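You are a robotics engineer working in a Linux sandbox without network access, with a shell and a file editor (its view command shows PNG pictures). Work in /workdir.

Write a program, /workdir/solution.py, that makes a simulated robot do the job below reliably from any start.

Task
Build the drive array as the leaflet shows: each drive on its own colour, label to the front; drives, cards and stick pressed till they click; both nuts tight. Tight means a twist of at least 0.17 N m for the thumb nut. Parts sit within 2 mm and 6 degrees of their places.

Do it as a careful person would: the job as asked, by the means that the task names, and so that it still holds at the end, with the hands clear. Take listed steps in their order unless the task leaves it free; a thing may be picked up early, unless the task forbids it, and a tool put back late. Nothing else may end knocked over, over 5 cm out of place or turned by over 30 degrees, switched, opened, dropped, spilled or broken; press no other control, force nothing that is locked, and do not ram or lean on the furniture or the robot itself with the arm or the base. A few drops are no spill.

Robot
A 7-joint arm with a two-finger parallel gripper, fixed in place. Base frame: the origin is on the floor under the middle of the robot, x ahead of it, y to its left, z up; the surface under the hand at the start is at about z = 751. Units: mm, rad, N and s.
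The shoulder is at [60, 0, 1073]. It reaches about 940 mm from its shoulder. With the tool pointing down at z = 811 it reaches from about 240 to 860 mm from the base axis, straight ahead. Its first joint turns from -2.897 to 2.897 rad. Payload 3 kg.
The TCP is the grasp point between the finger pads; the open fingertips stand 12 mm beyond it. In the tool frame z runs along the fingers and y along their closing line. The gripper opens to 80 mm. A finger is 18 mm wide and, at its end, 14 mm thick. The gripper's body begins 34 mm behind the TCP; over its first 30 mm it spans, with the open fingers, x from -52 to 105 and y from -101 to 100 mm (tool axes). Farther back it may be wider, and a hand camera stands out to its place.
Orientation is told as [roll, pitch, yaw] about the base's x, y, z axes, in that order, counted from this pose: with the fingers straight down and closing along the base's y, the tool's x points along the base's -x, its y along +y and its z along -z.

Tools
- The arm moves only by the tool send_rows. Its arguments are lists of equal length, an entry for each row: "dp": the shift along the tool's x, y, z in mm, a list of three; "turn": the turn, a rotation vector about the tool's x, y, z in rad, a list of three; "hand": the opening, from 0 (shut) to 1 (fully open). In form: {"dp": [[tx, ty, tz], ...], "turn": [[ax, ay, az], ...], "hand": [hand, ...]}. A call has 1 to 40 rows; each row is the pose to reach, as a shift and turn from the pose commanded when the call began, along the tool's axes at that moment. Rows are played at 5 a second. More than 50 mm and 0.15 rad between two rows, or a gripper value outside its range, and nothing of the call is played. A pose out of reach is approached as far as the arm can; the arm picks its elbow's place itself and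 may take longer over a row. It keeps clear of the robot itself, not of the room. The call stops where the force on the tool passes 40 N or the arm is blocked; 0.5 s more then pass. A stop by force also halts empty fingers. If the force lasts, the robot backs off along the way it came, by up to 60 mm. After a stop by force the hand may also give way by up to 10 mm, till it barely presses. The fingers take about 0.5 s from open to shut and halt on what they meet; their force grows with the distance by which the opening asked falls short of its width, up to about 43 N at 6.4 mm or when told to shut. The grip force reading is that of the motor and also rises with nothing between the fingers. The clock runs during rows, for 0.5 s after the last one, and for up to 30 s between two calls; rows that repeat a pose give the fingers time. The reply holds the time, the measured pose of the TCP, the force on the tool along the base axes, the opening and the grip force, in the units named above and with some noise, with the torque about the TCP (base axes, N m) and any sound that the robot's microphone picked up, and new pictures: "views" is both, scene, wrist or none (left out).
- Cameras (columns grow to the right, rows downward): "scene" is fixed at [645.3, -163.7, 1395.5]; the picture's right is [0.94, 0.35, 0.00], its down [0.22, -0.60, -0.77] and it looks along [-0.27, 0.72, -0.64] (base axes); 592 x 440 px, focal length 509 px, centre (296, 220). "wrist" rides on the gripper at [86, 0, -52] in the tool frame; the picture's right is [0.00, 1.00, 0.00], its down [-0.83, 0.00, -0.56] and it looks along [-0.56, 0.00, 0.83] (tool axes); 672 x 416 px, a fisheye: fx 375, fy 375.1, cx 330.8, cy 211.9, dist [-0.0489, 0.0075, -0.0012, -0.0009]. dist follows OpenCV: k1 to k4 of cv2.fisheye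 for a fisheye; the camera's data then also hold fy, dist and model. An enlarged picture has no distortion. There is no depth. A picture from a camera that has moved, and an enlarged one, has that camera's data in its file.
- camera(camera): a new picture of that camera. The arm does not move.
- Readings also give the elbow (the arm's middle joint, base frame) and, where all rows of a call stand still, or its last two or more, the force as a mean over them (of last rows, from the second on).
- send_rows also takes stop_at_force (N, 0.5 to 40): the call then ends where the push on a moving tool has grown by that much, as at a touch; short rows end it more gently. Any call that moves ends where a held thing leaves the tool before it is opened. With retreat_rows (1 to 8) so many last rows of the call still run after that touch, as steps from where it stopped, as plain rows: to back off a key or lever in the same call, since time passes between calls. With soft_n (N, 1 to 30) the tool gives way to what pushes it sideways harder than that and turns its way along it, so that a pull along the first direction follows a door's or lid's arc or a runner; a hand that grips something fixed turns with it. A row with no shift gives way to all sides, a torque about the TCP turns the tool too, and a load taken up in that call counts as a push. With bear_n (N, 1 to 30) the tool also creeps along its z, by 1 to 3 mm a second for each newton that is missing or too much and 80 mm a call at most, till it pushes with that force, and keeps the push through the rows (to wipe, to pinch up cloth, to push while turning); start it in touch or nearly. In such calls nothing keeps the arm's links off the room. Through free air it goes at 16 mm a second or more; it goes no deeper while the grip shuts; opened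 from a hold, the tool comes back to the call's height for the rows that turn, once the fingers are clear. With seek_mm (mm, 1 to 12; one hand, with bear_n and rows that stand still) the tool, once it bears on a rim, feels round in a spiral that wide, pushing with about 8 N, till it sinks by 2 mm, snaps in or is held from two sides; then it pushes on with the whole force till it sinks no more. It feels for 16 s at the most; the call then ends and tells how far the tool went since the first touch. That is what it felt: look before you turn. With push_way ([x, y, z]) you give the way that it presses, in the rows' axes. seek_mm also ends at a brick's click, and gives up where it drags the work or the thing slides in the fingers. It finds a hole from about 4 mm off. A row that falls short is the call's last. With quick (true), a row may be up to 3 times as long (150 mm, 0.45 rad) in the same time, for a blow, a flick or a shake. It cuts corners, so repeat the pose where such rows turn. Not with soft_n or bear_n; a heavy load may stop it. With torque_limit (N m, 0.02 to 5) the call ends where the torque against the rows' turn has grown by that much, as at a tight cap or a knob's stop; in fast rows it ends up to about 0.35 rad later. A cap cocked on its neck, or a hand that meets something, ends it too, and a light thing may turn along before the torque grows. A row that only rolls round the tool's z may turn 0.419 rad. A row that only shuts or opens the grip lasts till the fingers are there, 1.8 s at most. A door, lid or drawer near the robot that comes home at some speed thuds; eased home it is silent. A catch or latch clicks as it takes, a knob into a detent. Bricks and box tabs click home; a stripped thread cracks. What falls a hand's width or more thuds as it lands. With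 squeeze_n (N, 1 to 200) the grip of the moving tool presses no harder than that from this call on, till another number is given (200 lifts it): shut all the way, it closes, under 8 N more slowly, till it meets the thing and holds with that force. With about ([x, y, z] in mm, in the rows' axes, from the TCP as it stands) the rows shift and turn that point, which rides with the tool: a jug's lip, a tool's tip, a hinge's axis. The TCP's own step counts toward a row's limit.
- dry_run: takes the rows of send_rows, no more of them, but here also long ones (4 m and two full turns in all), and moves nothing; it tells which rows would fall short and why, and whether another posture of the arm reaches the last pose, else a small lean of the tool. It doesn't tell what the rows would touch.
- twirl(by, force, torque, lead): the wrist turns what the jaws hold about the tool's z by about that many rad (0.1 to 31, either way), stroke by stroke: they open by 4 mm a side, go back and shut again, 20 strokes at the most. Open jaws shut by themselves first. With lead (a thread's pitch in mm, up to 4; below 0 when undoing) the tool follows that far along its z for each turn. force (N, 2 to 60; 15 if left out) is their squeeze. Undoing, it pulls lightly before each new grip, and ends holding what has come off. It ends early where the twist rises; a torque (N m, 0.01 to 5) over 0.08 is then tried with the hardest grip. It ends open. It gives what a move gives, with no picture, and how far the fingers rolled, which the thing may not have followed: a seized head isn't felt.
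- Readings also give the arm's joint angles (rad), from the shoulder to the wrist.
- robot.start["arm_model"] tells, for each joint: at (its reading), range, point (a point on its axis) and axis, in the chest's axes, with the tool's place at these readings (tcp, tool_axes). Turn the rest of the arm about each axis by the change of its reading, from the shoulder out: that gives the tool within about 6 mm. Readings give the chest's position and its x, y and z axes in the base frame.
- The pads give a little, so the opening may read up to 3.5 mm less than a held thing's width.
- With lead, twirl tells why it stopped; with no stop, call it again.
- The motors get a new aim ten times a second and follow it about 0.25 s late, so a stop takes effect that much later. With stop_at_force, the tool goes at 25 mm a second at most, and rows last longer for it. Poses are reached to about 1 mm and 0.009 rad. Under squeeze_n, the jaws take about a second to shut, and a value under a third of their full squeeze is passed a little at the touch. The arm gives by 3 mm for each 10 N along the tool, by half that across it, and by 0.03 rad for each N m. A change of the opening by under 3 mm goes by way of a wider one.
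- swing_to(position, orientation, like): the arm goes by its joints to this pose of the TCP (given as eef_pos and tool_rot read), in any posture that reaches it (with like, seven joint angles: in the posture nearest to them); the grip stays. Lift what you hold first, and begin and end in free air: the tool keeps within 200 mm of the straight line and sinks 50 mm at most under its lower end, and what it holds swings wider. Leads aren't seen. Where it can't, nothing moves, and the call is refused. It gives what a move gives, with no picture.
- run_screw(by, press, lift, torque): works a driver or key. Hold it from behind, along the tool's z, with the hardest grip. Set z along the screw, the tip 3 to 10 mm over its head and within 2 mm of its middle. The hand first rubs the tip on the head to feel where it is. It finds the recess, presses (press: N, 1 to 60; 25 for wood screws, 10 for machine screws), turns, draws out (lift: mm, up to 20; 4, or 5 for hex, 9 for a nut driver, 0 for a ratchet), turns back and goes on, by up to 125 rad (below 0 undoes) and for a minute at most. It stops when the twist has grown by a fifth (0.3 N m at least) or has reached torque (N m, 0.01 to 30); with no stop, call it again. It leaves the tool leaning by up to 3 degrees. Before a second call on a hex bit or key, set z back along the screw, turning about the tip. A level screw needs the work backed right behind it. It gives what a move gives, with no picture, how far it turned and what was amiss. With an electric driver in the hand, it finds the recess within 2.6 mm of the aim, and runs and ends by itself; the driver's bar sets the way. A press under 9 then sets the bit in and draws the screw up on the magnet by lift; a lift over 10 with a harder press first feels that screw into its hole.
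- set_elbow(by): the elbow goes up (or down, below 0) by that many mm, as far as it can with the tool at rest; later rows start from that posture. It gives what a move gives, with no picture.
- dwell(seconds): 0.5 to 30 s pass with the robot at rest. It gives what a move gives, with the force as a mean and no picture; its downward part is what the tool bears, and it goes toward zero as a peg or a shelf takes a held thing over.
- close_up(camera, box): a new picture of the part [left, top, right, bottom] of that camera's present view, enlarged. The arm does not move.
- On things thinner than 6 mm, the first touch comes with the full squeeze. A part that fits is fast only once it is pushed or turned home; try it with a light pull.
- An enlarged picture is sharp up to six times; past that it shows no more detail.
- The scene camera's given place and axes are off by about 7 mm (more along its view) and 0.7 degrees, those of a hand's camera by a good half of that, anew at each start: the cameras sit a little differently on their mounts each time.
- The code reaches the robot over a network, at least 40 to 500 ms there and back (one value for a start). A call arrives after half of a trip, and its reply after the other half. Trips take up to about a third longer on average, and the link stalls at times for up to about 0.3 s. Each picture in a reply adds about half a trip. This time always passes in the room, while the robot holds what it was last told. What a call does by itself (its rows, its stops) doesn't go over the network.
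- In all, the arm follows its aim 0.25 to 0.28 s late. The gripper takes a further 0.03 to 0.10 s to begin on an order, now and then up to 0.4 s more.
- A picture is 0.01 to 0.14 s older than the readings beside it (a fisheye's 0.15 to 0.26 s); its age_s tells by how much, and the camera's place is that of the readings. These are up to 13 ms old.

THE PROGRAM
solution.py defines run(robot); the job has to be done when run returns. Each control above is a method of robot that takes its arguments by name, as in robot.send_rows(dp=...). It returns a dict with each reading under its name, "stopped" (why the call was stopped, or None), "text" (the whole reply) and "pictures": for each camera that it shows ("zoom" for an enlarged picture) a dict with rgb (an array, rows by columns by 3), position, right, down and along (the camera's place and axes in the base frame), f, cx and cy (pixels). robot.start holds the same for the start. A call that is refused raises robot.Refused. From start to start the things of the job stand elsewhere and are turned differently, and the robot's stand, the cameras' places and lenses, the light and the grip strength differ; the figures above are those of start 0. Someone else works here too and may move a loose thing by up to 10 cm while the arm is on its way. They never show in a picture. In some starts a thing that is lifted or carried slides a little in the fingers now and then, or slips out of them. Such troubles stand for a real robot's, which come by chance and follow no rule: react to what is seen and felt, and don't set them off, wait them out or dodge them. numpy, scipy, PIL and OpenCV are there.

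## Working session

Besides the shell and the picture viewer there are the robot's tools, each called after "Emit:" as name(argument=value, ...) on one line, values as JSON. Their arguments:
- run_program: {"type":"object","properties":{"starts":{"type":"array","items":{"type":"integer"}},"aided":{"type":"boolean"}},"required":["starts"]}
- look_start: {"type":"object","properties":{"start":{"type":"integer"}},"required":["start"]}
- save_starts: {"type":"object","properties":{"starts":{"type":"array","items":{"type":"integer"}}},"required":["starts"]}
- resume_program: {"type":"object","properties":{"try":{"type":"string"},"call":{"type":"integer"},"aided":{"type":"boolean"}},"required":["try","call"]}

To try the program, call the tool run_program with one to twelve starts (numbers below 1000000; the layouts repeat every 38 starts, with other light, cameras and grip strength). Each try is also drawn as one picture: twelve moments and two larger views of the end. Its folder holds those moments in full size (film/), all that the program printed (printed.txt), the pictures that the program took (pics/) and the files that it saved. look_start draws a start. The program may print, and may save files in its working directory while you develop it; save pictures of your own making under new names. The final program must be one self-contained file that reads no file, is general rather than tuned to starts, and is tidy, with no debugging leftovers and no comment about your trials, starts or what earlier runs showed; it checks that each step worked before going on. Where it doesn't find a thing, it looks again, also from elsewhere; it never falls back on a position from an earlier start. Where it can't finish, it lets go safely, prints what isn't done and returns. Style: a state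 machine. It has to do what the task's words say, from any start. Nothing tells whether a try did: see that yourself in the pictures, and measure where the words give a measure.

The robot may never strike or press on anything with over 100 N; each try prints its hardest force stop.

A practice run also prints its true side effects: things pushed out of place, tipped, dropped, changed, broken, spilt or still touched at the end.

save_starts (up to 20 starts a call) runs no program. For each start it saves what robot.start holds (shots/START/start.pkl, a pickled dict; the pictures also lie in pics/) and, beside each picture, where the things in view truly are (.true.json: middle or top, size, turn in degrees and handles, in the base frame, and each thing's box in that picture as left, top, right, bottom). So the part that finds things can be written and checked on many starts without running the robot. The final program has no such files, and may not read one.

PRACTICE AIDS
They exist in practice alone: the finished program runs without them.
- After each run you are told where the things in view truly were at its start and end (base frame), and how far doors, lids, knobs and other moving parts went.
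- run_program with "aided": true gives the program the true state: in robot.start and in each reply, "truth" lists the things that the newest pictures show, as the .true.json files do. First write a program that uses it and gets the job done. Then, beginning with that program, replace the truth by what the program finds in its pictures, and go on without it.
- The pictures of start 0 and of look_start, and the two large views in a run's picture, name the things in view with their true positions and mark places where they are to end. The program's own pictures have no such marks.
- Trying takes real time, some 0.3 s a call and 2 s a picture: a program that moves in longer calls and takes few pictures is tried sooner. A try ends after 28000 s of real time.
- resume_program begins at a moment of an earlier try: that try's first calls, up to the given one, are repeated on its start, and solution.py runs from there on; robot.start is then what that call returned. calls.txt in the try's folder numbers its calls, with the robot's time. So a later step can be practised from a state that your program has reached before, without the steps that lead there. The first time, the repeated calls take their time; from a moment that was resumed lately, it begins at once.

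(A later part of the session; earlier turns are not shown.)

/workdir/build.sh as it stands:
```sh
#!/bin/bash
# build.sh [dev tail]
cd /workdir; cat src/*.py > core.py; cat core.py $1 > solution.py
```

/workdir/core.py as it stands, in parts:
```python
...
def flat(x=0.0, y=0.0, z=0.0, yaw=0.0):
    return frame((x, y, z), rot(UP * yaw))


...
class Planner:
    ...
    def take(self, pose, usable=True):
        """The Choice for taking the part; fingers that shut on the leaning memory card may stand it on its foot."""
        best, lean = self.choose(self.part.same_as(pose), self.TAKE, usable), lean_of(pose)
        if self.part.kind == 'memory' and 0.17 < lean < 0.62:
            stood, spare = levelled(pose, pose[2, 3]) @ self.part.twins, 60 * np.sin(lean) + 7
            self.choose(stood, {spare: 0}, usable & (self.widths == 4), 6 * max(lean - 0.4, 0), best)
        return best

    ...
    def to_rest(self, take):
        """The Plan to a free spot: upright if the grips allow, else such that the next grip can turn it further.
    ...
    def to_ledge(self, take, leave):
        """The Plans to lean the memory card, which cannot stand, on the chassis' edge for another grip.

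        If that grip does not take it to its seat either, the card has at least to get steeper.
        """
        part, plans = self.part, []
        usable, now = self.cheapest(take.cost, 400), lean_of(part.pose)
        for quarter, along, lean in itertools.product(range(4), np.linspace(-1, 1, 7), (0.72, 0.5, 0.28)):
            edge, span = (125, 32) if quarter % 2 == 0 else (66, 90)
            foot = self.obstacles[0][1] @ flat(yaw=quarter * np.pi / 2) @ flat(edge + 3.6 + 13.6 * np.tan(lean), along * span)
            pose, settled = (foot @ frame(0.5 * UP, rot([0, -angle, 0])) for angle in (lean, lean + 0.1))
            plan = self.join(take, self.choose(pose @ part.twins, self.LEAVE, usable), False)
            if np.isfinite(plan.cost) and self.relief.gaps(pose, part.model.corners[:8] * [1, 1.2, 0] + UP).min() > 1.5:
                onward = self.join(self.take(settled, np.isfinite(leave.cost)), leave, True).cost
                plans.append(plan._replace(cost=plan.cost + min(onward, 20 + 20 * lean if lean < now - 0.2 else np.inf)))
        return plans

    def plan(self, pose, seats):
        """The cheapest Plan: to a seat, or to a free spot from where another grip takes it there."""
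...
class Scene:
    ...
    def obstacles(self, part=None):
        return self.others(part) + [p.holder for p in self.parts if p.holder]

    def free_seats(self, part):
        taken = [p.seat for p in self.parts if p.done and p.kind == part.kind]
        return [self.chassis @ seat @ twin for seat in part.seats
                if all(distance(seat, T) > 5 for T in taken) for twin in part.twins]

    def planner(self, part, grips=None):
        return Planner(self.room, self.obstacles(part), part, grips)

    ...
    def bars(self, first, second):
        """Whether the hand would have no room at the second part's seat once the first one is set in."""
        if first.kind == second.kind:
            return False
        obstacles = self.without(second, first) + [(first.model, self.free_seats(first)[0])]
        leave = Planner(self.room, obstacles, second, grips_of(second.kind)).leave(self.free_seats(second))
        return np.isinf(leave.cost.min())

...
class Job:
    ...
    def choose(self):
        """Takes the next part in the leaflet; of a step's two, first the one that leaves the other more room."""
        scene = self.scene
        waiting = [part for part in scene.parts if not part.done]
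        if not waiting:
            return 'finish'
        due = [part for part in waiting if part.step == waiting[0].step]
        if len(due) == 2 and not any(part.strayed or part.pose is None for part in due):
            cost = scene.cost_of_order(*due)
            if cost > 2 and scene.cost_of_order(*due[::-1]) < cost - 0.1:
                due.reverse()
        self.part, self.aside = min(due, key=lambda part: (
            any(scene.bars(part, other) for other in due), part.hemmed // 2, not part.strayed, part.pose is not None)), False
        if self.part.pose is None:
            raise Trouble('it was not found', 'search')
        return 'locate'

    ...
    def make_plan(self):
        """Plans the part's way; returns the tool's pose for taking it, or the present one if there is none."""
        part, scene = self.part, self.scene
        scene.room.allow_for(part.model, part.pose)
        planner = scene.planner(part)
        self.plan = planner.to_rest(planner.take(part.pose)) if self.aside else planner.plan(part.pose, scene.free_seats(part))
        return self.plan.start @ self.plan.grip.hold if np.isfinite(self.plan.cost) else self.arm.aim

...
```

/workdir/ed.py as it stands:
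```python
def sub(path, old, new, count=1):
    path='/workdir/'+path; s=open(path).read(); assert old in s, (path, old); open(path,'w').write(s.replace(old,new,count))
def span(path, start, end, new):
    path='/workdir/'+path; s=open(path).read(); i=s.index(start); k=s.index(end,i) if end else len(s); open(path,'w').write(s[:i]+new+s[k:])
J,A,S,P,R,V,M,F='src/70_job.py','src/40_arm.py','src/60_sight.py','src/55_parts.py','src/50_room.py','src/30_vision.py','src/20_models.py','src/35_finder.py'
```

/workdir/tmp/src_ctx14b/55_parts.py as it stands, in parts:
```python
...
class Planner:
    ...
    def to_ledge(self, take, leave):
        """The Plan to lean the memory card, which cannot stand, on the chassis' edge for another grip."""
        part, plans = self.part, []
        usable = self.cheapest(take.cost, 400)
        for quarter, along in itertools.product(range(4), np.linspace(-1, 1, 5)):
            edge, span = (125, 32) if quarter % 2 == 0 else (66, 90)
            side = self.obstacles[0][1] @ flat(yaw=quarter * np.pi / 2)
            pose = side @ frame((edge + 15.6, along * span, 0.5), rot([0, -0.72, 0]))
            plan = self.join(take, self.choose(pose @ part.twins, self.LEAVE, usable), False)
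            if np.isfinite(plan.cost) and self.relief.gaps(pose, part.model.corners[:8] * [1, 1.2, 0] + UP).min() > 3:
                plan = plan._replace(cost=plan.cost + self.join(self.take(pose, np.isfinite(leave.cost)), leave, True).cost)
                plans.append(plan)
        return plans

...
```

```bash
cd /workdir && cat src/60_sight.py
```

```text
# ----------------------------------------------------------------------------- what is where

def padded(model, pose, margin):
    corners = apply(pose, model.corners)
    return corners + margin * unit(corners - corners.mean(0))


def foremost(scored, count):
    """So many of the (score, spot) pairs' spots, the best first, none near a better one."""
    spots = []
    for _, spot in sorted(scored, key=lambda pair: -pair[0]):
        if len(spots) < count and all(np.linalg.norm(spot - other) > 30 for other in spots):
            spots.append(spot)
    return spots


# The face that tells how a part is turned: its normal, and points on it.
FACES = {
    'card': (np.array([1.0, 0, 0]), np.array([(0.9, y, z) for y in range(-12, 13, 3) for z in range(27, 43, 3)])),
    'drive': (np.array([0, -1.0, 0]),
              np.array([(x, -4.7, z) for x in (-24, -21, -18, -5, 0, 5, 18, 21, 24) for z in range(80, 93, 3)])),
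}


def face_vote(kind, shades, seen):
    """From 1 if the points show a card's plain red side or a drive's label, to -1 for heat sink or hub."""
    if kind == 'card':
        return np.clip((np.median(shades[seen, 0]) - 0.42) / 0.3, -1, 1)
    hub = np.abs(FACES[kind][1][:, 0]) < 10
    if min(seen[hub].mean(), seen[~hub].mean()) < 0.4:
        return 0.0
    return np.clip((0.38 - np.median(shades[seen & hub, 2]) + np.median(shades[seen & ~hub, 2])) / 0.3, -1, 1)


# pose: of a part in the tool's axes; sure: whether both cameras show it so; slid: whether it is clearly not as it was
Held = namedtuple('Held', 'pose sure slid')


class Scene:
    """Where the mat, the chassis and the parts are, and the looks that tell it.

    pictures: the last wide ones; sights, marks: the pictures and the fits that calibrate the scene camera.
    """
    SCENE_DOUBT = [6, 6, 6, 10, 10, 10] + [0.02] * 6

    def __init__(self, arm):
        self.arm, self.eyes, self.parts = arm, Eyes(arm), leaflet_parts()
        self.room = self.chassis = None
        self.pictures, self.sights, self.marks, self.surveys = [], [], [], 0

    def others(self, part=None):
        """(model, pose) of the chassis and of all parts in sight but this one."""
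        return [(MODELS['chassis'], self.chassis)] + [(p.model, p.pose) for p in self.parts
                                                      if p is not part and p.pose is not None]

    def obstacles(self, part=None):
        return self.others(part) + [p.holder for p in self.parts if p.holder]

    def free_seats(self, part):
        taken = [p.seat for p in self.parts if p.done and p.kind == part.kind]
        return [self.chassis @ seat @ twin for seat in part.seats
                if all(distance(seat, T) > 5 for T in taken) for twin in part.twins]

    def planner(self, part, grips=None):
        return Planner(self.room, self.obstacles(part), part, grips)

    def free_height(self, part, tool, opening, least):
        """How far above that pose the hand has room all round, and at least that far."""
        relief = Relief(self.room.mat, self.obstacles(part))
        heights = least + np.arange(0, 160, 5.0)
        tools = np.array([raised(tool, h) for h in heights])
        gaps = np.minimum(relief.finger_gap(tools, opening), relief.gaps(tools, BODY_SKIN).min(-1))
        return heights[np.argmax(np.r_[gaps[:-1] > 6, True])]

    def cost_of_order(self, first, second):
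        """What the two parts of a step cost the planner if they are set in in this order."""
        seats = self.free_seats(first)
        plan = self.planner(first).plan(first.pose, seats)
        seat = min(seats, key=lambda T: gap_between(first.model, T, plan.end))
        obstacles = self.without(second, first) + [(first.model, seat)]
        seats = [T for T in self.free_seats(second) if distance(T, seat) > 5]
        return min(plan.cost, 99) + min(Planner(self.room, obstacles, second).plan(second.pose, seats).cost, 50)

    def without(self, part, other):
        """The obstacles to a part if the other one were gone."""
        return [(model, pose) for model, pose in self.obstacles(part) if pose is not other.pose]

    def bars(self, first, second):
        """Whether the hand would have no room at the second part's seat once the first one is set in."""
        if first.kind == second.kind:
            return False
        obstacles = self.without(second, first) + [(first.model, self.free_seats(first)[0])]
        leave = Planner(self.room, obstacles, second, grips_of(second.kind)).leave(self.free_seats(second))
        return np.isinf(leave.cost.min())

    def in_the_way(self, part):
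        """A loose part near this one that can be moved, and without which the hand would have room; or None."""
        loose = [p for p in self.parts if not (p is part or p.done or p.lifted or p.pose is None)]
        for other in sorted(loose, key=lambda p: distance(p.pose, part.pose))[:3]:
            if (np.isfinite(Planner(self.room, self.without(part, other), part).take(part.pose).cost.min())
                    and np.isfinite(self.planner(other).take(other.pose).cost.min())):
                return other
        return None

    # ------------------------------------------------------------------------- getting about

    def rise(self, outline=HAND_CORNERS):
        """Straight up, till the hand and its load are above everything."""
        top = self.room.aloft(self.arm.aim, outline)
        if distance(self.arm.aim, top) > 4 and not self.arm.feel(top, 8, 15):
            raise Trouble(f'the hand was stopped as it rose ({self.arm.stopped})', 'recover')

    def travel(self, goal, outline=HAND_CORNERS):
        """Straight up, across above everything, and straight down; a drifted elbow is righted high up."""
        arm, room = self.arm, self.room
        self.rise(outline)
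        if abs(arm.joints[2]) > 0.4 and arm.feel(raised(arm.aim, 80), 8, 15):
            arm.swing(arm.aim)
        over = room.aloft(goal, outline)
        if not (all(arm.swing(stop) for stop in room.route(arm.aim, over, outline))
                and (distance(over, goal) < 0.5 or arm.feel(goal, 5, 15))):
            raise Trouble(f'the arm was stopped on its way ({arm.stopped})', 'recover')

    def step_aside(self, outline=HAND_CORNERS):
        """Takes the arm to where it hides least from the scene camera, above all of the chassis."""
        board = apply(self.chassis, ring(rounded(270, 150, 20), 20)[0])
        things = np.array([T[:3, 3] for _, T in self.others()])

        def merit(tool):
            lens, (posture, gap) = self.eyes.lens('scene', tool), self.room.margin(tool, outline)
            seen = 3 * lens.shows(board).mean() + lens.shows(things + 40 * UP).mean()
            return seen - distance(tool, self.arm.home) / 1000 - 9 * (gap < 30 or posture.slack < 0.05)

        tools = [self.room.aloft(flat(yaw=yaw) @ self.arm.home, outline) for yaw in np.arange(-6, 7) * 0.15]
        self.travel(max(tools, key=merit), outline)

    def look_from(self, target, distances, cost):
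        """Goes to the viewpoint for which cost(tools, joints, lines of sight) is least."""
        tools, joints = self.room.viewpoints(target, distances)
        if not len(tools):
            tools, joints = self.room.viewpoints(target, range(200, 600, 40), 10)
        if not len(tools):
            raise Trouble('the hand camera cannot be brought over it', 'search')
        now = self.arm.chain.solve(self.arm.aim).joints
        effort = 0.08 * np.abs(joints - now).max(1) + 0.15 * np.abs(joints[:, 3]) + (tools[:, 2, 3] - TABLE) / 1000
        self.travel(tools[np.argmin(cost(tools, joints, tools[:, :3, :3] @ CAMERA_AXES[2]) + effort)])

    def wide_picture(self):
        picture = self.eyes.picture('wrist')
        balance(picture, apply(self.room.mat, lattice(range(-380, 381, 20), range(-170, 171, 20), 0)))
        self.eyes.casts['wrist'] = picture.cast
        return picture

    def close_picture(self, part, pose, margin=8, camera='wrist'):
        return self.eyes.picture(camera, padded(part.model, pose, margin))

    def side_look(self, part, merit, next_tool, margin=15):
        """A close picture of a part, from where merit(camera) is high and the next tool pose is near."""
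        following = self.arm.chain.solve(next_tool).joints
        self.look_from(apply(part.pose, UP * 0.7 * part.model.height), (190, 230, 270, 310), lambda tools, joints, _: (
            0.15 * np.abs(joints - following).max(1) - [merit(self.eyes.lens('wrist', T)) for T in tools]))
        return self.close_picture(part, part.pose, margin)

    def look_at(self, part, next_tool):
        """A close picture whose edges fix the part's place on the table well in every direction."""
        model, others, floor = part.model, self.others(part), self.floor(part.pose)

        def merit(lens):
            edges = Edges(lens, model, part.pose, 0, others, floor)
            J = slopes(edges, part.pose, free_basis(model, part.pose[:3, :3])[:2], model.middle)
            return 0.7 * np.log(np.linalg.eigvalsh(J.T * edges.weight @ J)[0] + 0.3)

        return self.side_look(part, merit, next_tool)

    # ------------------------------------------------------------------------- chassis, mat and cameras

    def orient(self, pictures):
        """Finds the chassis and the mat roughly, in a picture of each camera."""
        views = [Overview([p], flat(450, 0, TABLE), (900, 1500), 5) for p in pictures.values()]
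        score, self.chassis = max((view.find(chassis_template())[0] for view in views), key=lambda found: found[0])
        for camera, picture in pictures.items():
            balance(picture, apply(self.chassis, ring(rounded(310, 190, 0), 10)[0]))
            self.eyes.casts[camera] = picture.cast
        view = Overview(list(pictures.values()), flat(*self.chassis[:3, 3]), (1300, 1300), 10)
        mat = view.find(mat_template(), allowed=np.linalg.norm(view.grid, axis=-1) < 220)[0][1]
        self.room = Room(self.arm.chain, mat @ flat(yaw=np.pi * (mat[:2, 1] @ mat[:2, 3] > 0)))
        return score > 0.11

    def seek_chassis(self, picture, pose, size):
        """Fits the chassis in a picture, within a patch of that size round the pose."""
        model = MODELS['chassis']
        if size:
            pose = Overview([picture], pose, (size, size), 3).find(chassis_template())[0][1]
        return fit([picture], model, pose, free_basis(model), [14, 14, 8, 10], [4, 4, 4, 4, 2, 2], UP * 20)

    def calibrate_hand_camera(self):
        """Looks at the chassis from all round, to learn its place and how the camera sits."""
        pictures, fits = [], []
        for k, roll in enumerate(np.linspace(1.6, -3.1, 8)):
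            self.look_from(apply(self.chassis, UP * 20), (230, 270, 310, 350), lambda tools, joints, sights: (
                np.abs(joints[:, 5] - roll) + 2 * np.abs(np.arccos(-tools[:, 2, 2]) - 0.6 * (k % 2))))
            pictures.append(self.eyes.picture('wrist', apply(self.chassis, rounded(260, 140, 20))))
            fits.append(self.seek_chassis(pictures[-1], self.chassis, 0 if k else 420))
            if fits[-1].quality < 0.4:
                return False
            self.chassis = levelled(fits[-1].pose, TABLE)
        for _ in range(3):
            self.eyes.mounts['wrist'], self.chassis, misfit = calibrate(
                [(p, MODELS['chassis']) for p in pictures], levelled(self.chassis, self.chassis[2, 3]), fits,
                [4, 4, 4, 10, 10, 10, 20, 20, 20, 20, 0.15, 0.15])
            if misfit < 0.22:
                break
            fits = [self.seek_chassis(picture, self.chassis, 0) for picture in pictures]
        return misfit < 0.35

    def calibrate_scene_camera(self):
        """Learns how the scene camera sits: roughly from the chassis, then from all that has been found."""
        model = MODELS['chassis']
        self.eyes.mounts['scene'] = np.zeros(6)
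        pictures = [self.eyes.picture('scene', padded(model, self.chassis, 10))]
        found = self.seek_chassis(pictures[0], self.chassis, 360)
        if found.quality < 0.4:
            return False
        self.eyes.mounts['scene'] = calibrate([(pictures[0], model)], self.chassis, [found], self.SCENE_DOUBT)[0]
        self.marks = [fit(pictures, Group([(model, self.chassis)]), np.eye(4), free_basis(model)[:2], [], [1, 1])]
        for kinds in (('drive',), ('card', 'filter', 'stick', 'memory')):
            members = [(p.model, p.pose) for p in self.parts if p.kind in kinds and p.pose is not None]
            if members:
                group = Group(members)
                pictures.append(self.eyes.picture('scene', padded(group, np.eye(4), 10)))
                self.marks.append(fit(pictures[-1:], group, np.eye(4), free_basis(group)[:2], [7, 7], [3, 3],
                                      floor=self.room.table + 18))
        self.sights = [(picture, Group(self.others())) for picture in pictures]
        self.eyes.mounts['scene'], _, misfit = calibrate(self.sights, np.eye(4), self.marks, self.SCENE_DOUBT)
        return misfit < 0.5

    def refine_scene_camera(self, part, held, pictures):
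        """Learns more of the scene camera from a part aloft, if the hand camera shows that it has not slid."""
        near, far = pictures
        kept = fit([near], part.model, near.carrier @ held, free_basis(part.model), [], [0.3] * 6)
        if kept.quality > 0.8 and evidence(kept) > 4:
            group = Group([(part.model, kept.pose)])
            found = fit([far], group, np.eye(4), np.c_[far.axes[:2], np.zeros((2, 3))], [4, 4], [3, 3])
            if found.quality > 0.7 and evidence(found) > 8 and found.spread.max() < 0.3:
                self.sights.append((far, group))
                self.marks.append(found)
                self.eyes.mounts['scene'] = calibrate(self.sights, np.eye(4), self.marks, self.SCENE_DOUBT)[0]

    def refit_chassis(self, pictures, about=np.zeros(3), load=()):
        """Corrects the chassis' place, most exactly about a point on it; tells whether it was seen.

        It is sought with all that is built on it, where it was and where its template shows it;
        its own edges then set it right, if enough of them show.
        """
        model, basis = MODELS['chassis'], free_basis(MODELS['chassis'])[:3]
        whole = Group([(model, np.eye(4))] + [(p.model, p.seat) for p in self.parts if p.done])
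        loose = [(p.model, p.pose) for p in self.parts if not p.done and p.pose is not None] + list(load)
        view = Overview(pictures, self.chassis @ flat(yaw=-0.7), (500, 500), 3)
        shown = view.find(chassis_template()._replace(period=1.4))[0][1]
        still, *moved = (fit(pictures, whole, pose, basis, limits, [1, 1, 0.5], about, loose)
                         for pose, limits in ((self.chassis, []), (self.chassis, [3, 3, 2]), (shown, [6, 6, 4])))
        found = max([still] + [f for f in moved if f.quality > still.quality + 0.04 and evidence(f, 0.45) > 10],
                    key=lambda f: f.quality)
        if found.quality < 0.52:
            return False
< truncated lines 267-293 >
...tures, rough, (940, 520), 4).find(mat_template())[0][1]
        rough = levelled(rough @ flat(yaw=np.pi * (rough[:3, 0] @ room.mat[:3, 0] < 0)), self.chassis[2, 3])
        fits = [fit(self.pictures, model, rough @ flat(0, y), free_basis(model)[:3], [5, 5, 3], [3, 3, 3])
                for y in (-10, 0, 10)]
        self.room = Room(room.chain, max(fits, key=lambda f: f.quality).pose)
        return distance(room.mat, self.room.mat)

    def measure_leaflet(self):
        model = MODELS['leaflet']
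        found = fit(self.pictures + [self.eyes.picture('scene')], model, self.room.mat @ flat(-60, -260),
                    free_basis(model)[:3], [60, 30, 30], [30, 20, 20], np.zeros(3))
        if found.quality > 0.35:
            self.room.leaflet = found.pose

    # ------------------------------------------------------------------------- the parts

    def sweep(self):
        """Takes wide pictures all over the mat, each time from other places."""
        mat, side = self.room.mat, (-1) ** self.surveys
        self.pictures = []
        for x, y in ((-300, 0), (-160, 90), (-100, -90), (50, 90), (150, -90), (290, 90), (330, -90)):
            self.look_from(apply(mat, (x + 25 * (self.surveys % 3), side * y, 0)), (320, 360), lambda tools, _, sights: (
                np.arccos(np.clip(-sights[:, 2], -1, 1)) + 0.5 * np.abs(tools[:, :3, 1] @ mat[:3, 1])))
            self.pictures.append(self.wide_picture())
        self.surveys += 1

    def take_stock(self):
        """Brings the places of all loose parts up to date with the wide pictures."""
        for part in self.parts:
            if not part.done and part.pose is not None and self.fit_loose(part, self.pictures, part.pose, 2).quality < 0.45:
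                part.lose()
        self.detect([p for p in self.parts if p.pose is None])

    def in_holder(self, pose):
        return upright(pose) and pose[2, 3] > self.room.table + 3

    def floor(self, pose):
        """How much of a part's foot is out of sight: little on the table, more in a holder."""
        return 11 if self.in_holder(pose) else 1 if upright(pose) else -1

    def fit_loose(self, part, pictures, pose, reach):
        """Fits a part that rests on the table or in its holder, or else leans in some way."""
        model, others, floor = part.model, self.others(part), self.floor(pose)
        basis, lean = free_basis(model, pose[:3, :3]), 1.5 if floor > 1 else 0.4
        limits = [reach, reach, min(reach, 3)] if part.turns or not upright(pose) else [reach, reach]
        found = fit(pictures, model, pose, basis, limits, [2, 2, 2, 0.3, lean, lean], others=others, floor=floor)
        top = UP * model.height if upright(pose) else model.middle
        overhang = apply(inverse(self.room.mat), found.pose[:3, 3])[0] - TABLE_END
        if upright(pose) and overhang > 2:
            turn = found.pose[:3, :3].T @ self.room.mat[:3, 1] * overhang / model.height
            leaning = found.pose @ frame(top, rot(turn)) @ frame(-top)
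            return fit(pictures, model, leaning, basis, [2, 2], [1, 1, 1, 0.3, 0.7, 0.7], top, others, floor)
        if 0.25 < found.quality < 0.7:
            tipped = fit(pictures, model, found.pose, basis[[4, 5, 3, 0, 1, 2]], [5, 5, 2], [2, 2, 1, 1, 1, 1],
                         top, others, floor)
            if tipped.quality > found.quality + 0.15:
                found = tipped
        return found._replace(pose=part.bedded(found.pose, self.room.table))

    def open_to(self, part, points):
        """Which points lie on the table, and not where the part has been sought in vain."""
        x, y, _ = np.moveaxis(apply(inverse(self.room.mat), points), -1, 0)
        allowed = (np.abs(x) < MAT[0] / 2 + 25) & (y > -MAT[1] / 2 - 60) & (y < MAT[1] / 2 + 25)
        for miss in part.misses:
            allowed &= np.linalg.norm((points - miss)[..., :2], axis=-1) > 25
        return allowed & (self.room.wall_gap(points) > 0)

    def beside(self, points, things):
        """Which points lie neither under nor over the (model, pose) pairs."""
        return np.all([solid.gap(apply(inverse(pose), points * [1, 1, 0] + UP * apply(pose, solid.middle))) > 5
                       for model, pose in things for solid in model.solids[:2]], axis=0)

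    def match_templates(self, part, view, allowed):
        """Gives the part the pose in which it best matches both a template and the pictures' edges, if there is one."""
        best, tried = 0.06, []
        for rest in part.likely_rests():
            period = 2 * np.pi if part.kind == 'comb' or not upright(rest) else np.pi if part.turns else 1e-3
            template = part_template(part.model, part.colours, rest, period)
            for rank, (score, spot) in enumerate(view.find(template, 30, allowed=allowed)):
                if score > best:
                    found = self.fit_loose(part, self.pictures, spot @ rest, 3)
                    tried.append((score * found.quality ** 2 / (1 + rank / 4), apply(found.pose, part.model.middle)))
                    least = 0.45 if rank < 4 and part.kind != 'filter' else 0.72
                    if found.quality > least and score * found.quality ** 2 > best:
                        best, part.pose = score * found.quality ** 2, found.pose
        part.hints = foremost(tried, 7)

    def detect(self, parts):
        """Looks for the parts in the wide pictures, as they rest on the table, the most distinct ones first."""
        view = Overview(self.pictures, self.room.mat, MAT + 120, 1.6)
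        points = apply(self.room.mat, view.grid)
        for part in sorted(parts, key=lambda p: p.colour in ('white', 'black', 'steel')):
            self.match_templates(part, view, self.open_to(part, points) & self.beside(points, self.others(part)))
            if part.pose is not None:
                part.facing = 0.0
                self.settle_facing(part, self.pictures)
                if self.in_holder(part.pose) and part.holder is None:
                    part.holder = part.holder_at(part.pose)

    def patches_of(self, part):
        """Spots where the wide pictures show a patch of the part's colour that nothing else accounts for."""
        view, patches = Overview(self.pictures, self.room.mat, MAT + 120, 3), []
        width = part.model.solids[part.colours.index(part.colour)].half.mean() / view.step
        same = [(p.model, p.pose) for p in self.parts if p.colour == part.colour and p.pose is not None]
        for z in (4, 12, 20, 28, 36, 48, 70, 100, 135):
            points, like = apply(self.room.mat, view.grid + UP * z), view.colour_map(z, part.colour)
            score = cv2.GaussianBlur(like, (0, 0), 0.5 * width) - cv2.GaussianBlur(like, (0, 0), 2 * width)
            score *= self.open_to(part, points) & self.beside(points, same)
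            if z > 40:
                score *= ~self.beside(points, self.others(part))
            if part.last is not None:
                score /= 1 + (np.linalg.norm((points - part.last[:3, 3])[..., :2], axis=-1) / 300) ** 2
            peaks = (score > 0) & (score == cv2.dilate(score, np.ones((9, 9), np.uint8)))
            patches += zip(score[peaks], points[peaks])
        return foremost(patches, 5)

    def hunt(self, part, pictures, spot, *poses):
        """The best Fit of a part that lies in any way near the spot, or at one of the poses."""
        model, others = part.model, self.others(part)

        def settled(pose):
            basis = free_basis(model, pose[:3, :3])
            first = fit(pictures, model, pose, basis, [], [1.5] * 6, others=others)
            return refit(pictures, first, model, basis, others=others)

        best = max(map(settled, [*poses, *Hunt(pictures, part, self.room.table).find(spot, 8)]), key=evidence)
        turned = [settled(best.pose @ turned_over(model, turn)) for turn in np.pi * np.eye(3)]
        return max([best] + turned, key=lambda f: evidence(f) + 4 * upright(f.pose))

    def guess(self, part):
        """Puts a lost part at the best patch of its colour; a pale one, which has many, where its shape is seen."""
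        model, others, spots, best = part.model, self.others(part), self.patches_of(part), 5
        hints = [spot + 6 * UP for spot in part.hints] + spots if part.colour in ('white', 'steel') else []
        part.pose, part.strayed = next((frame(spot - model.middle) for spot in spots + hints), None), True
        for spot in hints:
            pictures = [p for p in self.pictures if p.shows(spot + 15 * cube(1), others).mean() > 0.5]
            if len(pictures) > 1:
                found = self.hunt(part, sorted(pictures, key=lambda p: np.linalg.norm(p.eye - spot))[:3], spot)
                middle = apply(found.pose, model.middle)
                apart = min(solid.gap(apply(inverse(T), middle)) for m, T in others for solid in m.solids) > 0
                if apart and self.open_to(part, middle) and evidence(found) > best:
                    best, part.pose = evidence(found), found.pose

    def study(self, part):
        """Looks at a part from three sides, to tell how it lies and which way round."""
        pictures, others = [], self.others(part)
        middle, corners = (apply(part.pose, points) for points in (part.model.middle, part.model.corners))

        def merit(lens):
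            way = unit(lens.eye - middle)
            apart = min([np.linalg.norm(way - unit(p.eye - middle)) for p in pictures] + [1.0])
            return 2 * apart - way[2] + 2 * lens.shows(corners, others).mean()

        while len(pictures) < 3:
            pictures.append(self.side_look(part, merit, self.arm.aim, 40))
        best = self.hunt(part, pictures, middle, part.pose)
        if best.quality < 0.55:
            raise part.missed()
        part.pose, part.facing = part.alike(best.pose)[0], 0.0
        self.settle_facing(part, pictures)

    def settle_facing(self, part, pictures):
        """Adds up what tells how a card or drive is turned, and turns its pose round if need be."""
        if part.kind not in FACES:
            return
        (normal, points), others = FACES[part.kind], self.others(part)
        for (sign, pose), picture in itertools.product(((1, part.pose), (-1, part.pose @ flat(yaw=np.pi))), pictures):
            world = apply(pose, points)
            seen = picture.shows(world, others)
            slant = unit(picture.eye - world.mean(0)) @ pose[:3, :3] @ normal
            if slant > 0.2 and seen.mean() > 0.4:
                shades = shade(sample(picture.rgb, picture.project(world))) - picture.cast
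                part.facing += sign * min(slant / 0.35, 1) * face_vote(part.kind, shades, seen)
        if part.facing < 0:
            part.pose, part.facing = part.pose @ flat(yaw=np.pi), -part.facing

    def look_at_face(self, part, slant):
        (normal, points), others = FACES[part.kind], self.others(part)
        probes = np.vstack([apply(part.pose @ flat(yaw=yaw), points[::4]) for yaw in (0, np.pi)])

        def merit(lens):
            return 2 * lens.shows(probes, others).mean() - 3 * abs(abs(lens.axes[2] @ part.pose[:3, :3] @ normal) - slant)

        self.settle_facing(part, [self.side_look(part, merit, self.arm.aim)])

    def showing_pose(self, part, held, tool, outline):
        """The tool pose, raised, turned and shifted so that the scene camera sees the held part from its side."""
        room, pivot = self.room, apply(tool @ held, part.model.middle)
        spots = [pivot] + [p for p in pivot + circle(240, 0)[::2] if room.on_mat(p, 60)]
        best, best_score = room.aloft(tool, outline), -np.inf
        for spot, angle in itertools.product(spots, np.radians(range(-90, 91, 15))):
            turned = room.aloft(shifted(spun(tool, pivot, angle), spot - pivot), outline)
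            effort = 0.06 * abs(angle) + 0.04 * bool(angle) + 0.15 * (spot is not pivot)
            posture, gap = room.margin(turned, outline)
            if posture.slack > 0 and gap > (20 if effort else 0) and 0.75 - effort > best_score:
                lens, pose = self.eyes.lens('scene', turned), turned @ held
                points = apply(pose, part.model.seen_edges(apply(inverse(pose), lens.eye))[0])
                slant = abs(unit(lens.eye - turned[:3, 3]) @ turned[:3, 1])
                score = lens.shows(points).mean() * (0.25 + min(slant, 0.5)) - effort
                if score > best_score:
                    best, best_score = turned, score
        return best

    def held_pictures(self, part, held):
        corners = np.vstack([padded(part.model, raised(self.arm.pose @ held, -slide), 8) for slide in (0, 20)])
        return [self.eyes.picture(camera, corners) for camera in ('wrist', 'scene')]

    def fit_held(self, part, held, pictures, pivots):
        """How the part is Held; it is sought where it was, and where it may have slid or pivoted to."""
        model, tool, pad = part.model, pictures[0].carrier, apply(inverse(held), PAD)
        across, none = held[1, :3], np.zeros(3)
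        down = unit(np.cross(across, np.cross(across, (tool @ held)[2, :3])))
        along, turn = np.cross(across, down), 1 / np.linalg.norm(model.corners - pad, axis=1).max()
        basis = np.array([np.r_[down, none], np.r_[along, none], np.r_[none, across * turn],
                          np.r_[across, none], np.r_[none, along * turn], np.r_[none, down * turn]])
        starts = [(slide, 0, pivot / turn) for slide in range(0, 29, 7) for pivot in pivots]
        starts += [(0, shift, 0) for shift in (8, -8, 16, -16) if any(pivots)]
        tries = [(none, [], 0.5), (none, [1.5] * 3, 1)] + [(np.array(start), [4] * 3, 1) for start in starts]
        kept, near, *far = (fit(pictures, model, twisted(tool @ held, basis[:3], start, pad), basis, limits,
                                [doubt] * 3 + [0.4, 0.3, 0.3], pad, self.others(part)) for start, limits, doubt in tries)
        found = max(far, key=lambda f: f.quality)
        if found.quality < 0.75 and any(pivots):
            found = refit(pictures, found, model, basis, pad, self.others(part))
        if found.quality < max(near.quality + 0.15, 0.55):
            found = near
        slid = (kept.quality < min(found.quality - 0.2, 0.5) and evidence(found) > 10
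                and gap_between(model, found.pose, tool @ held) > 1.8)
        views = sum(len(e.points) > 12 for e in found.edges)
        return Held(inverse(tool) @ found.pose, found.quality > 0.6 and views == 2, slid)

    def fit_seated(self, part, seat, heights):
        """Fits of a part over its seat, one near each of the heights."""
        corners = np.vstack([padded(part.model, raised(seat, h), 8) for h in heights])
        pictures = [self.eyes.picture(camera, corners) for camera in ('wrist', 'scene')]
        basis = free_basis(part.model)[[3, 0, 1, 2, 4, 5]]
        return [fit(pictures, part.model, raised(seat, h), basis, [1.5], [1, 0.5, 0.5, 0.5, 0.7, 0.7],
                    others=self.others(part), floor=min(part.entry, 12) * (part.kind != 'nut')) for h in heights]
```

```bash
cd /workdir && cat > e1.py <<'EOF'
from ed import *
sub(P, """            foot = self.obstacles[0][1] @ flat(yaw=quarter * np.pi / 2) @ flat(edge + 3.6 + 13.6 * np.tan(lean), along * span)
""", """            side = self.obstacles[0][1] @ flat(yaw=quarter * np.pi / 2)
            foot = side @ flat(edge + 3.6 + 13.6 * np.tan(lean), along * span)
""")
sub(J, """        self.plan = planner.to_rest(planner.take(part.pose)) if self.aside else planner.plan(part.pose, scene.free_seats(part))
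""", """        if self.aside:
            self.plan = planner.to_rest(planner.take(part.pose))
        else:
            self.plan = planner.plan(part.pose, scene.free_seats(part))
""")
sub(J, """        self.part, self.aside = min(due, key=lambda part: (
            any(scene.bars(part, other) for other in due), part.hemmed // 2, not part.strayed, part.pose is not None)), False
""", """        self.part = min(due, key=lambda part: (any(scene.bars(part, other) for other in due), part.hemmed // 2,
                                               not part.strayed, part.pose is not None))
        self.aside = False
""")
EOF
python3 e1.py && ./build.sh && python3 lint.py core.py && cmp core.py solution.py && tail -5 solution.py && rm -rf tmp/src_ctx16a && cp -r src tmp/src_ctx16a
```

```text
undefined set()
unused ['run']
unknown attrs {'mean'}
unread attrs set()
free gather {'model', 'others', 'pictures', 'floor'}
free posed {'start', 'sights', 'basis'}
free misfit {'posed', 'sets', 'doubt'}
unused local scores {'total'}
free pair {'posts'}
free blocked {'self', 'surface'}
free merit {'self', 'things', 'outline', 'board'}
free merit {'part', 'model', 'others', 'floor'}
free settled {'model', 'others', 'pictures'}
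free merit {'middle', 'corners', 'others', 'pictures'}
free merit {'normal', 'probes', 'others', 'slant', 'part'}
long []

def run(robot):
    job = Job(robot)
    while job.state != 'end':
        job.step()
```

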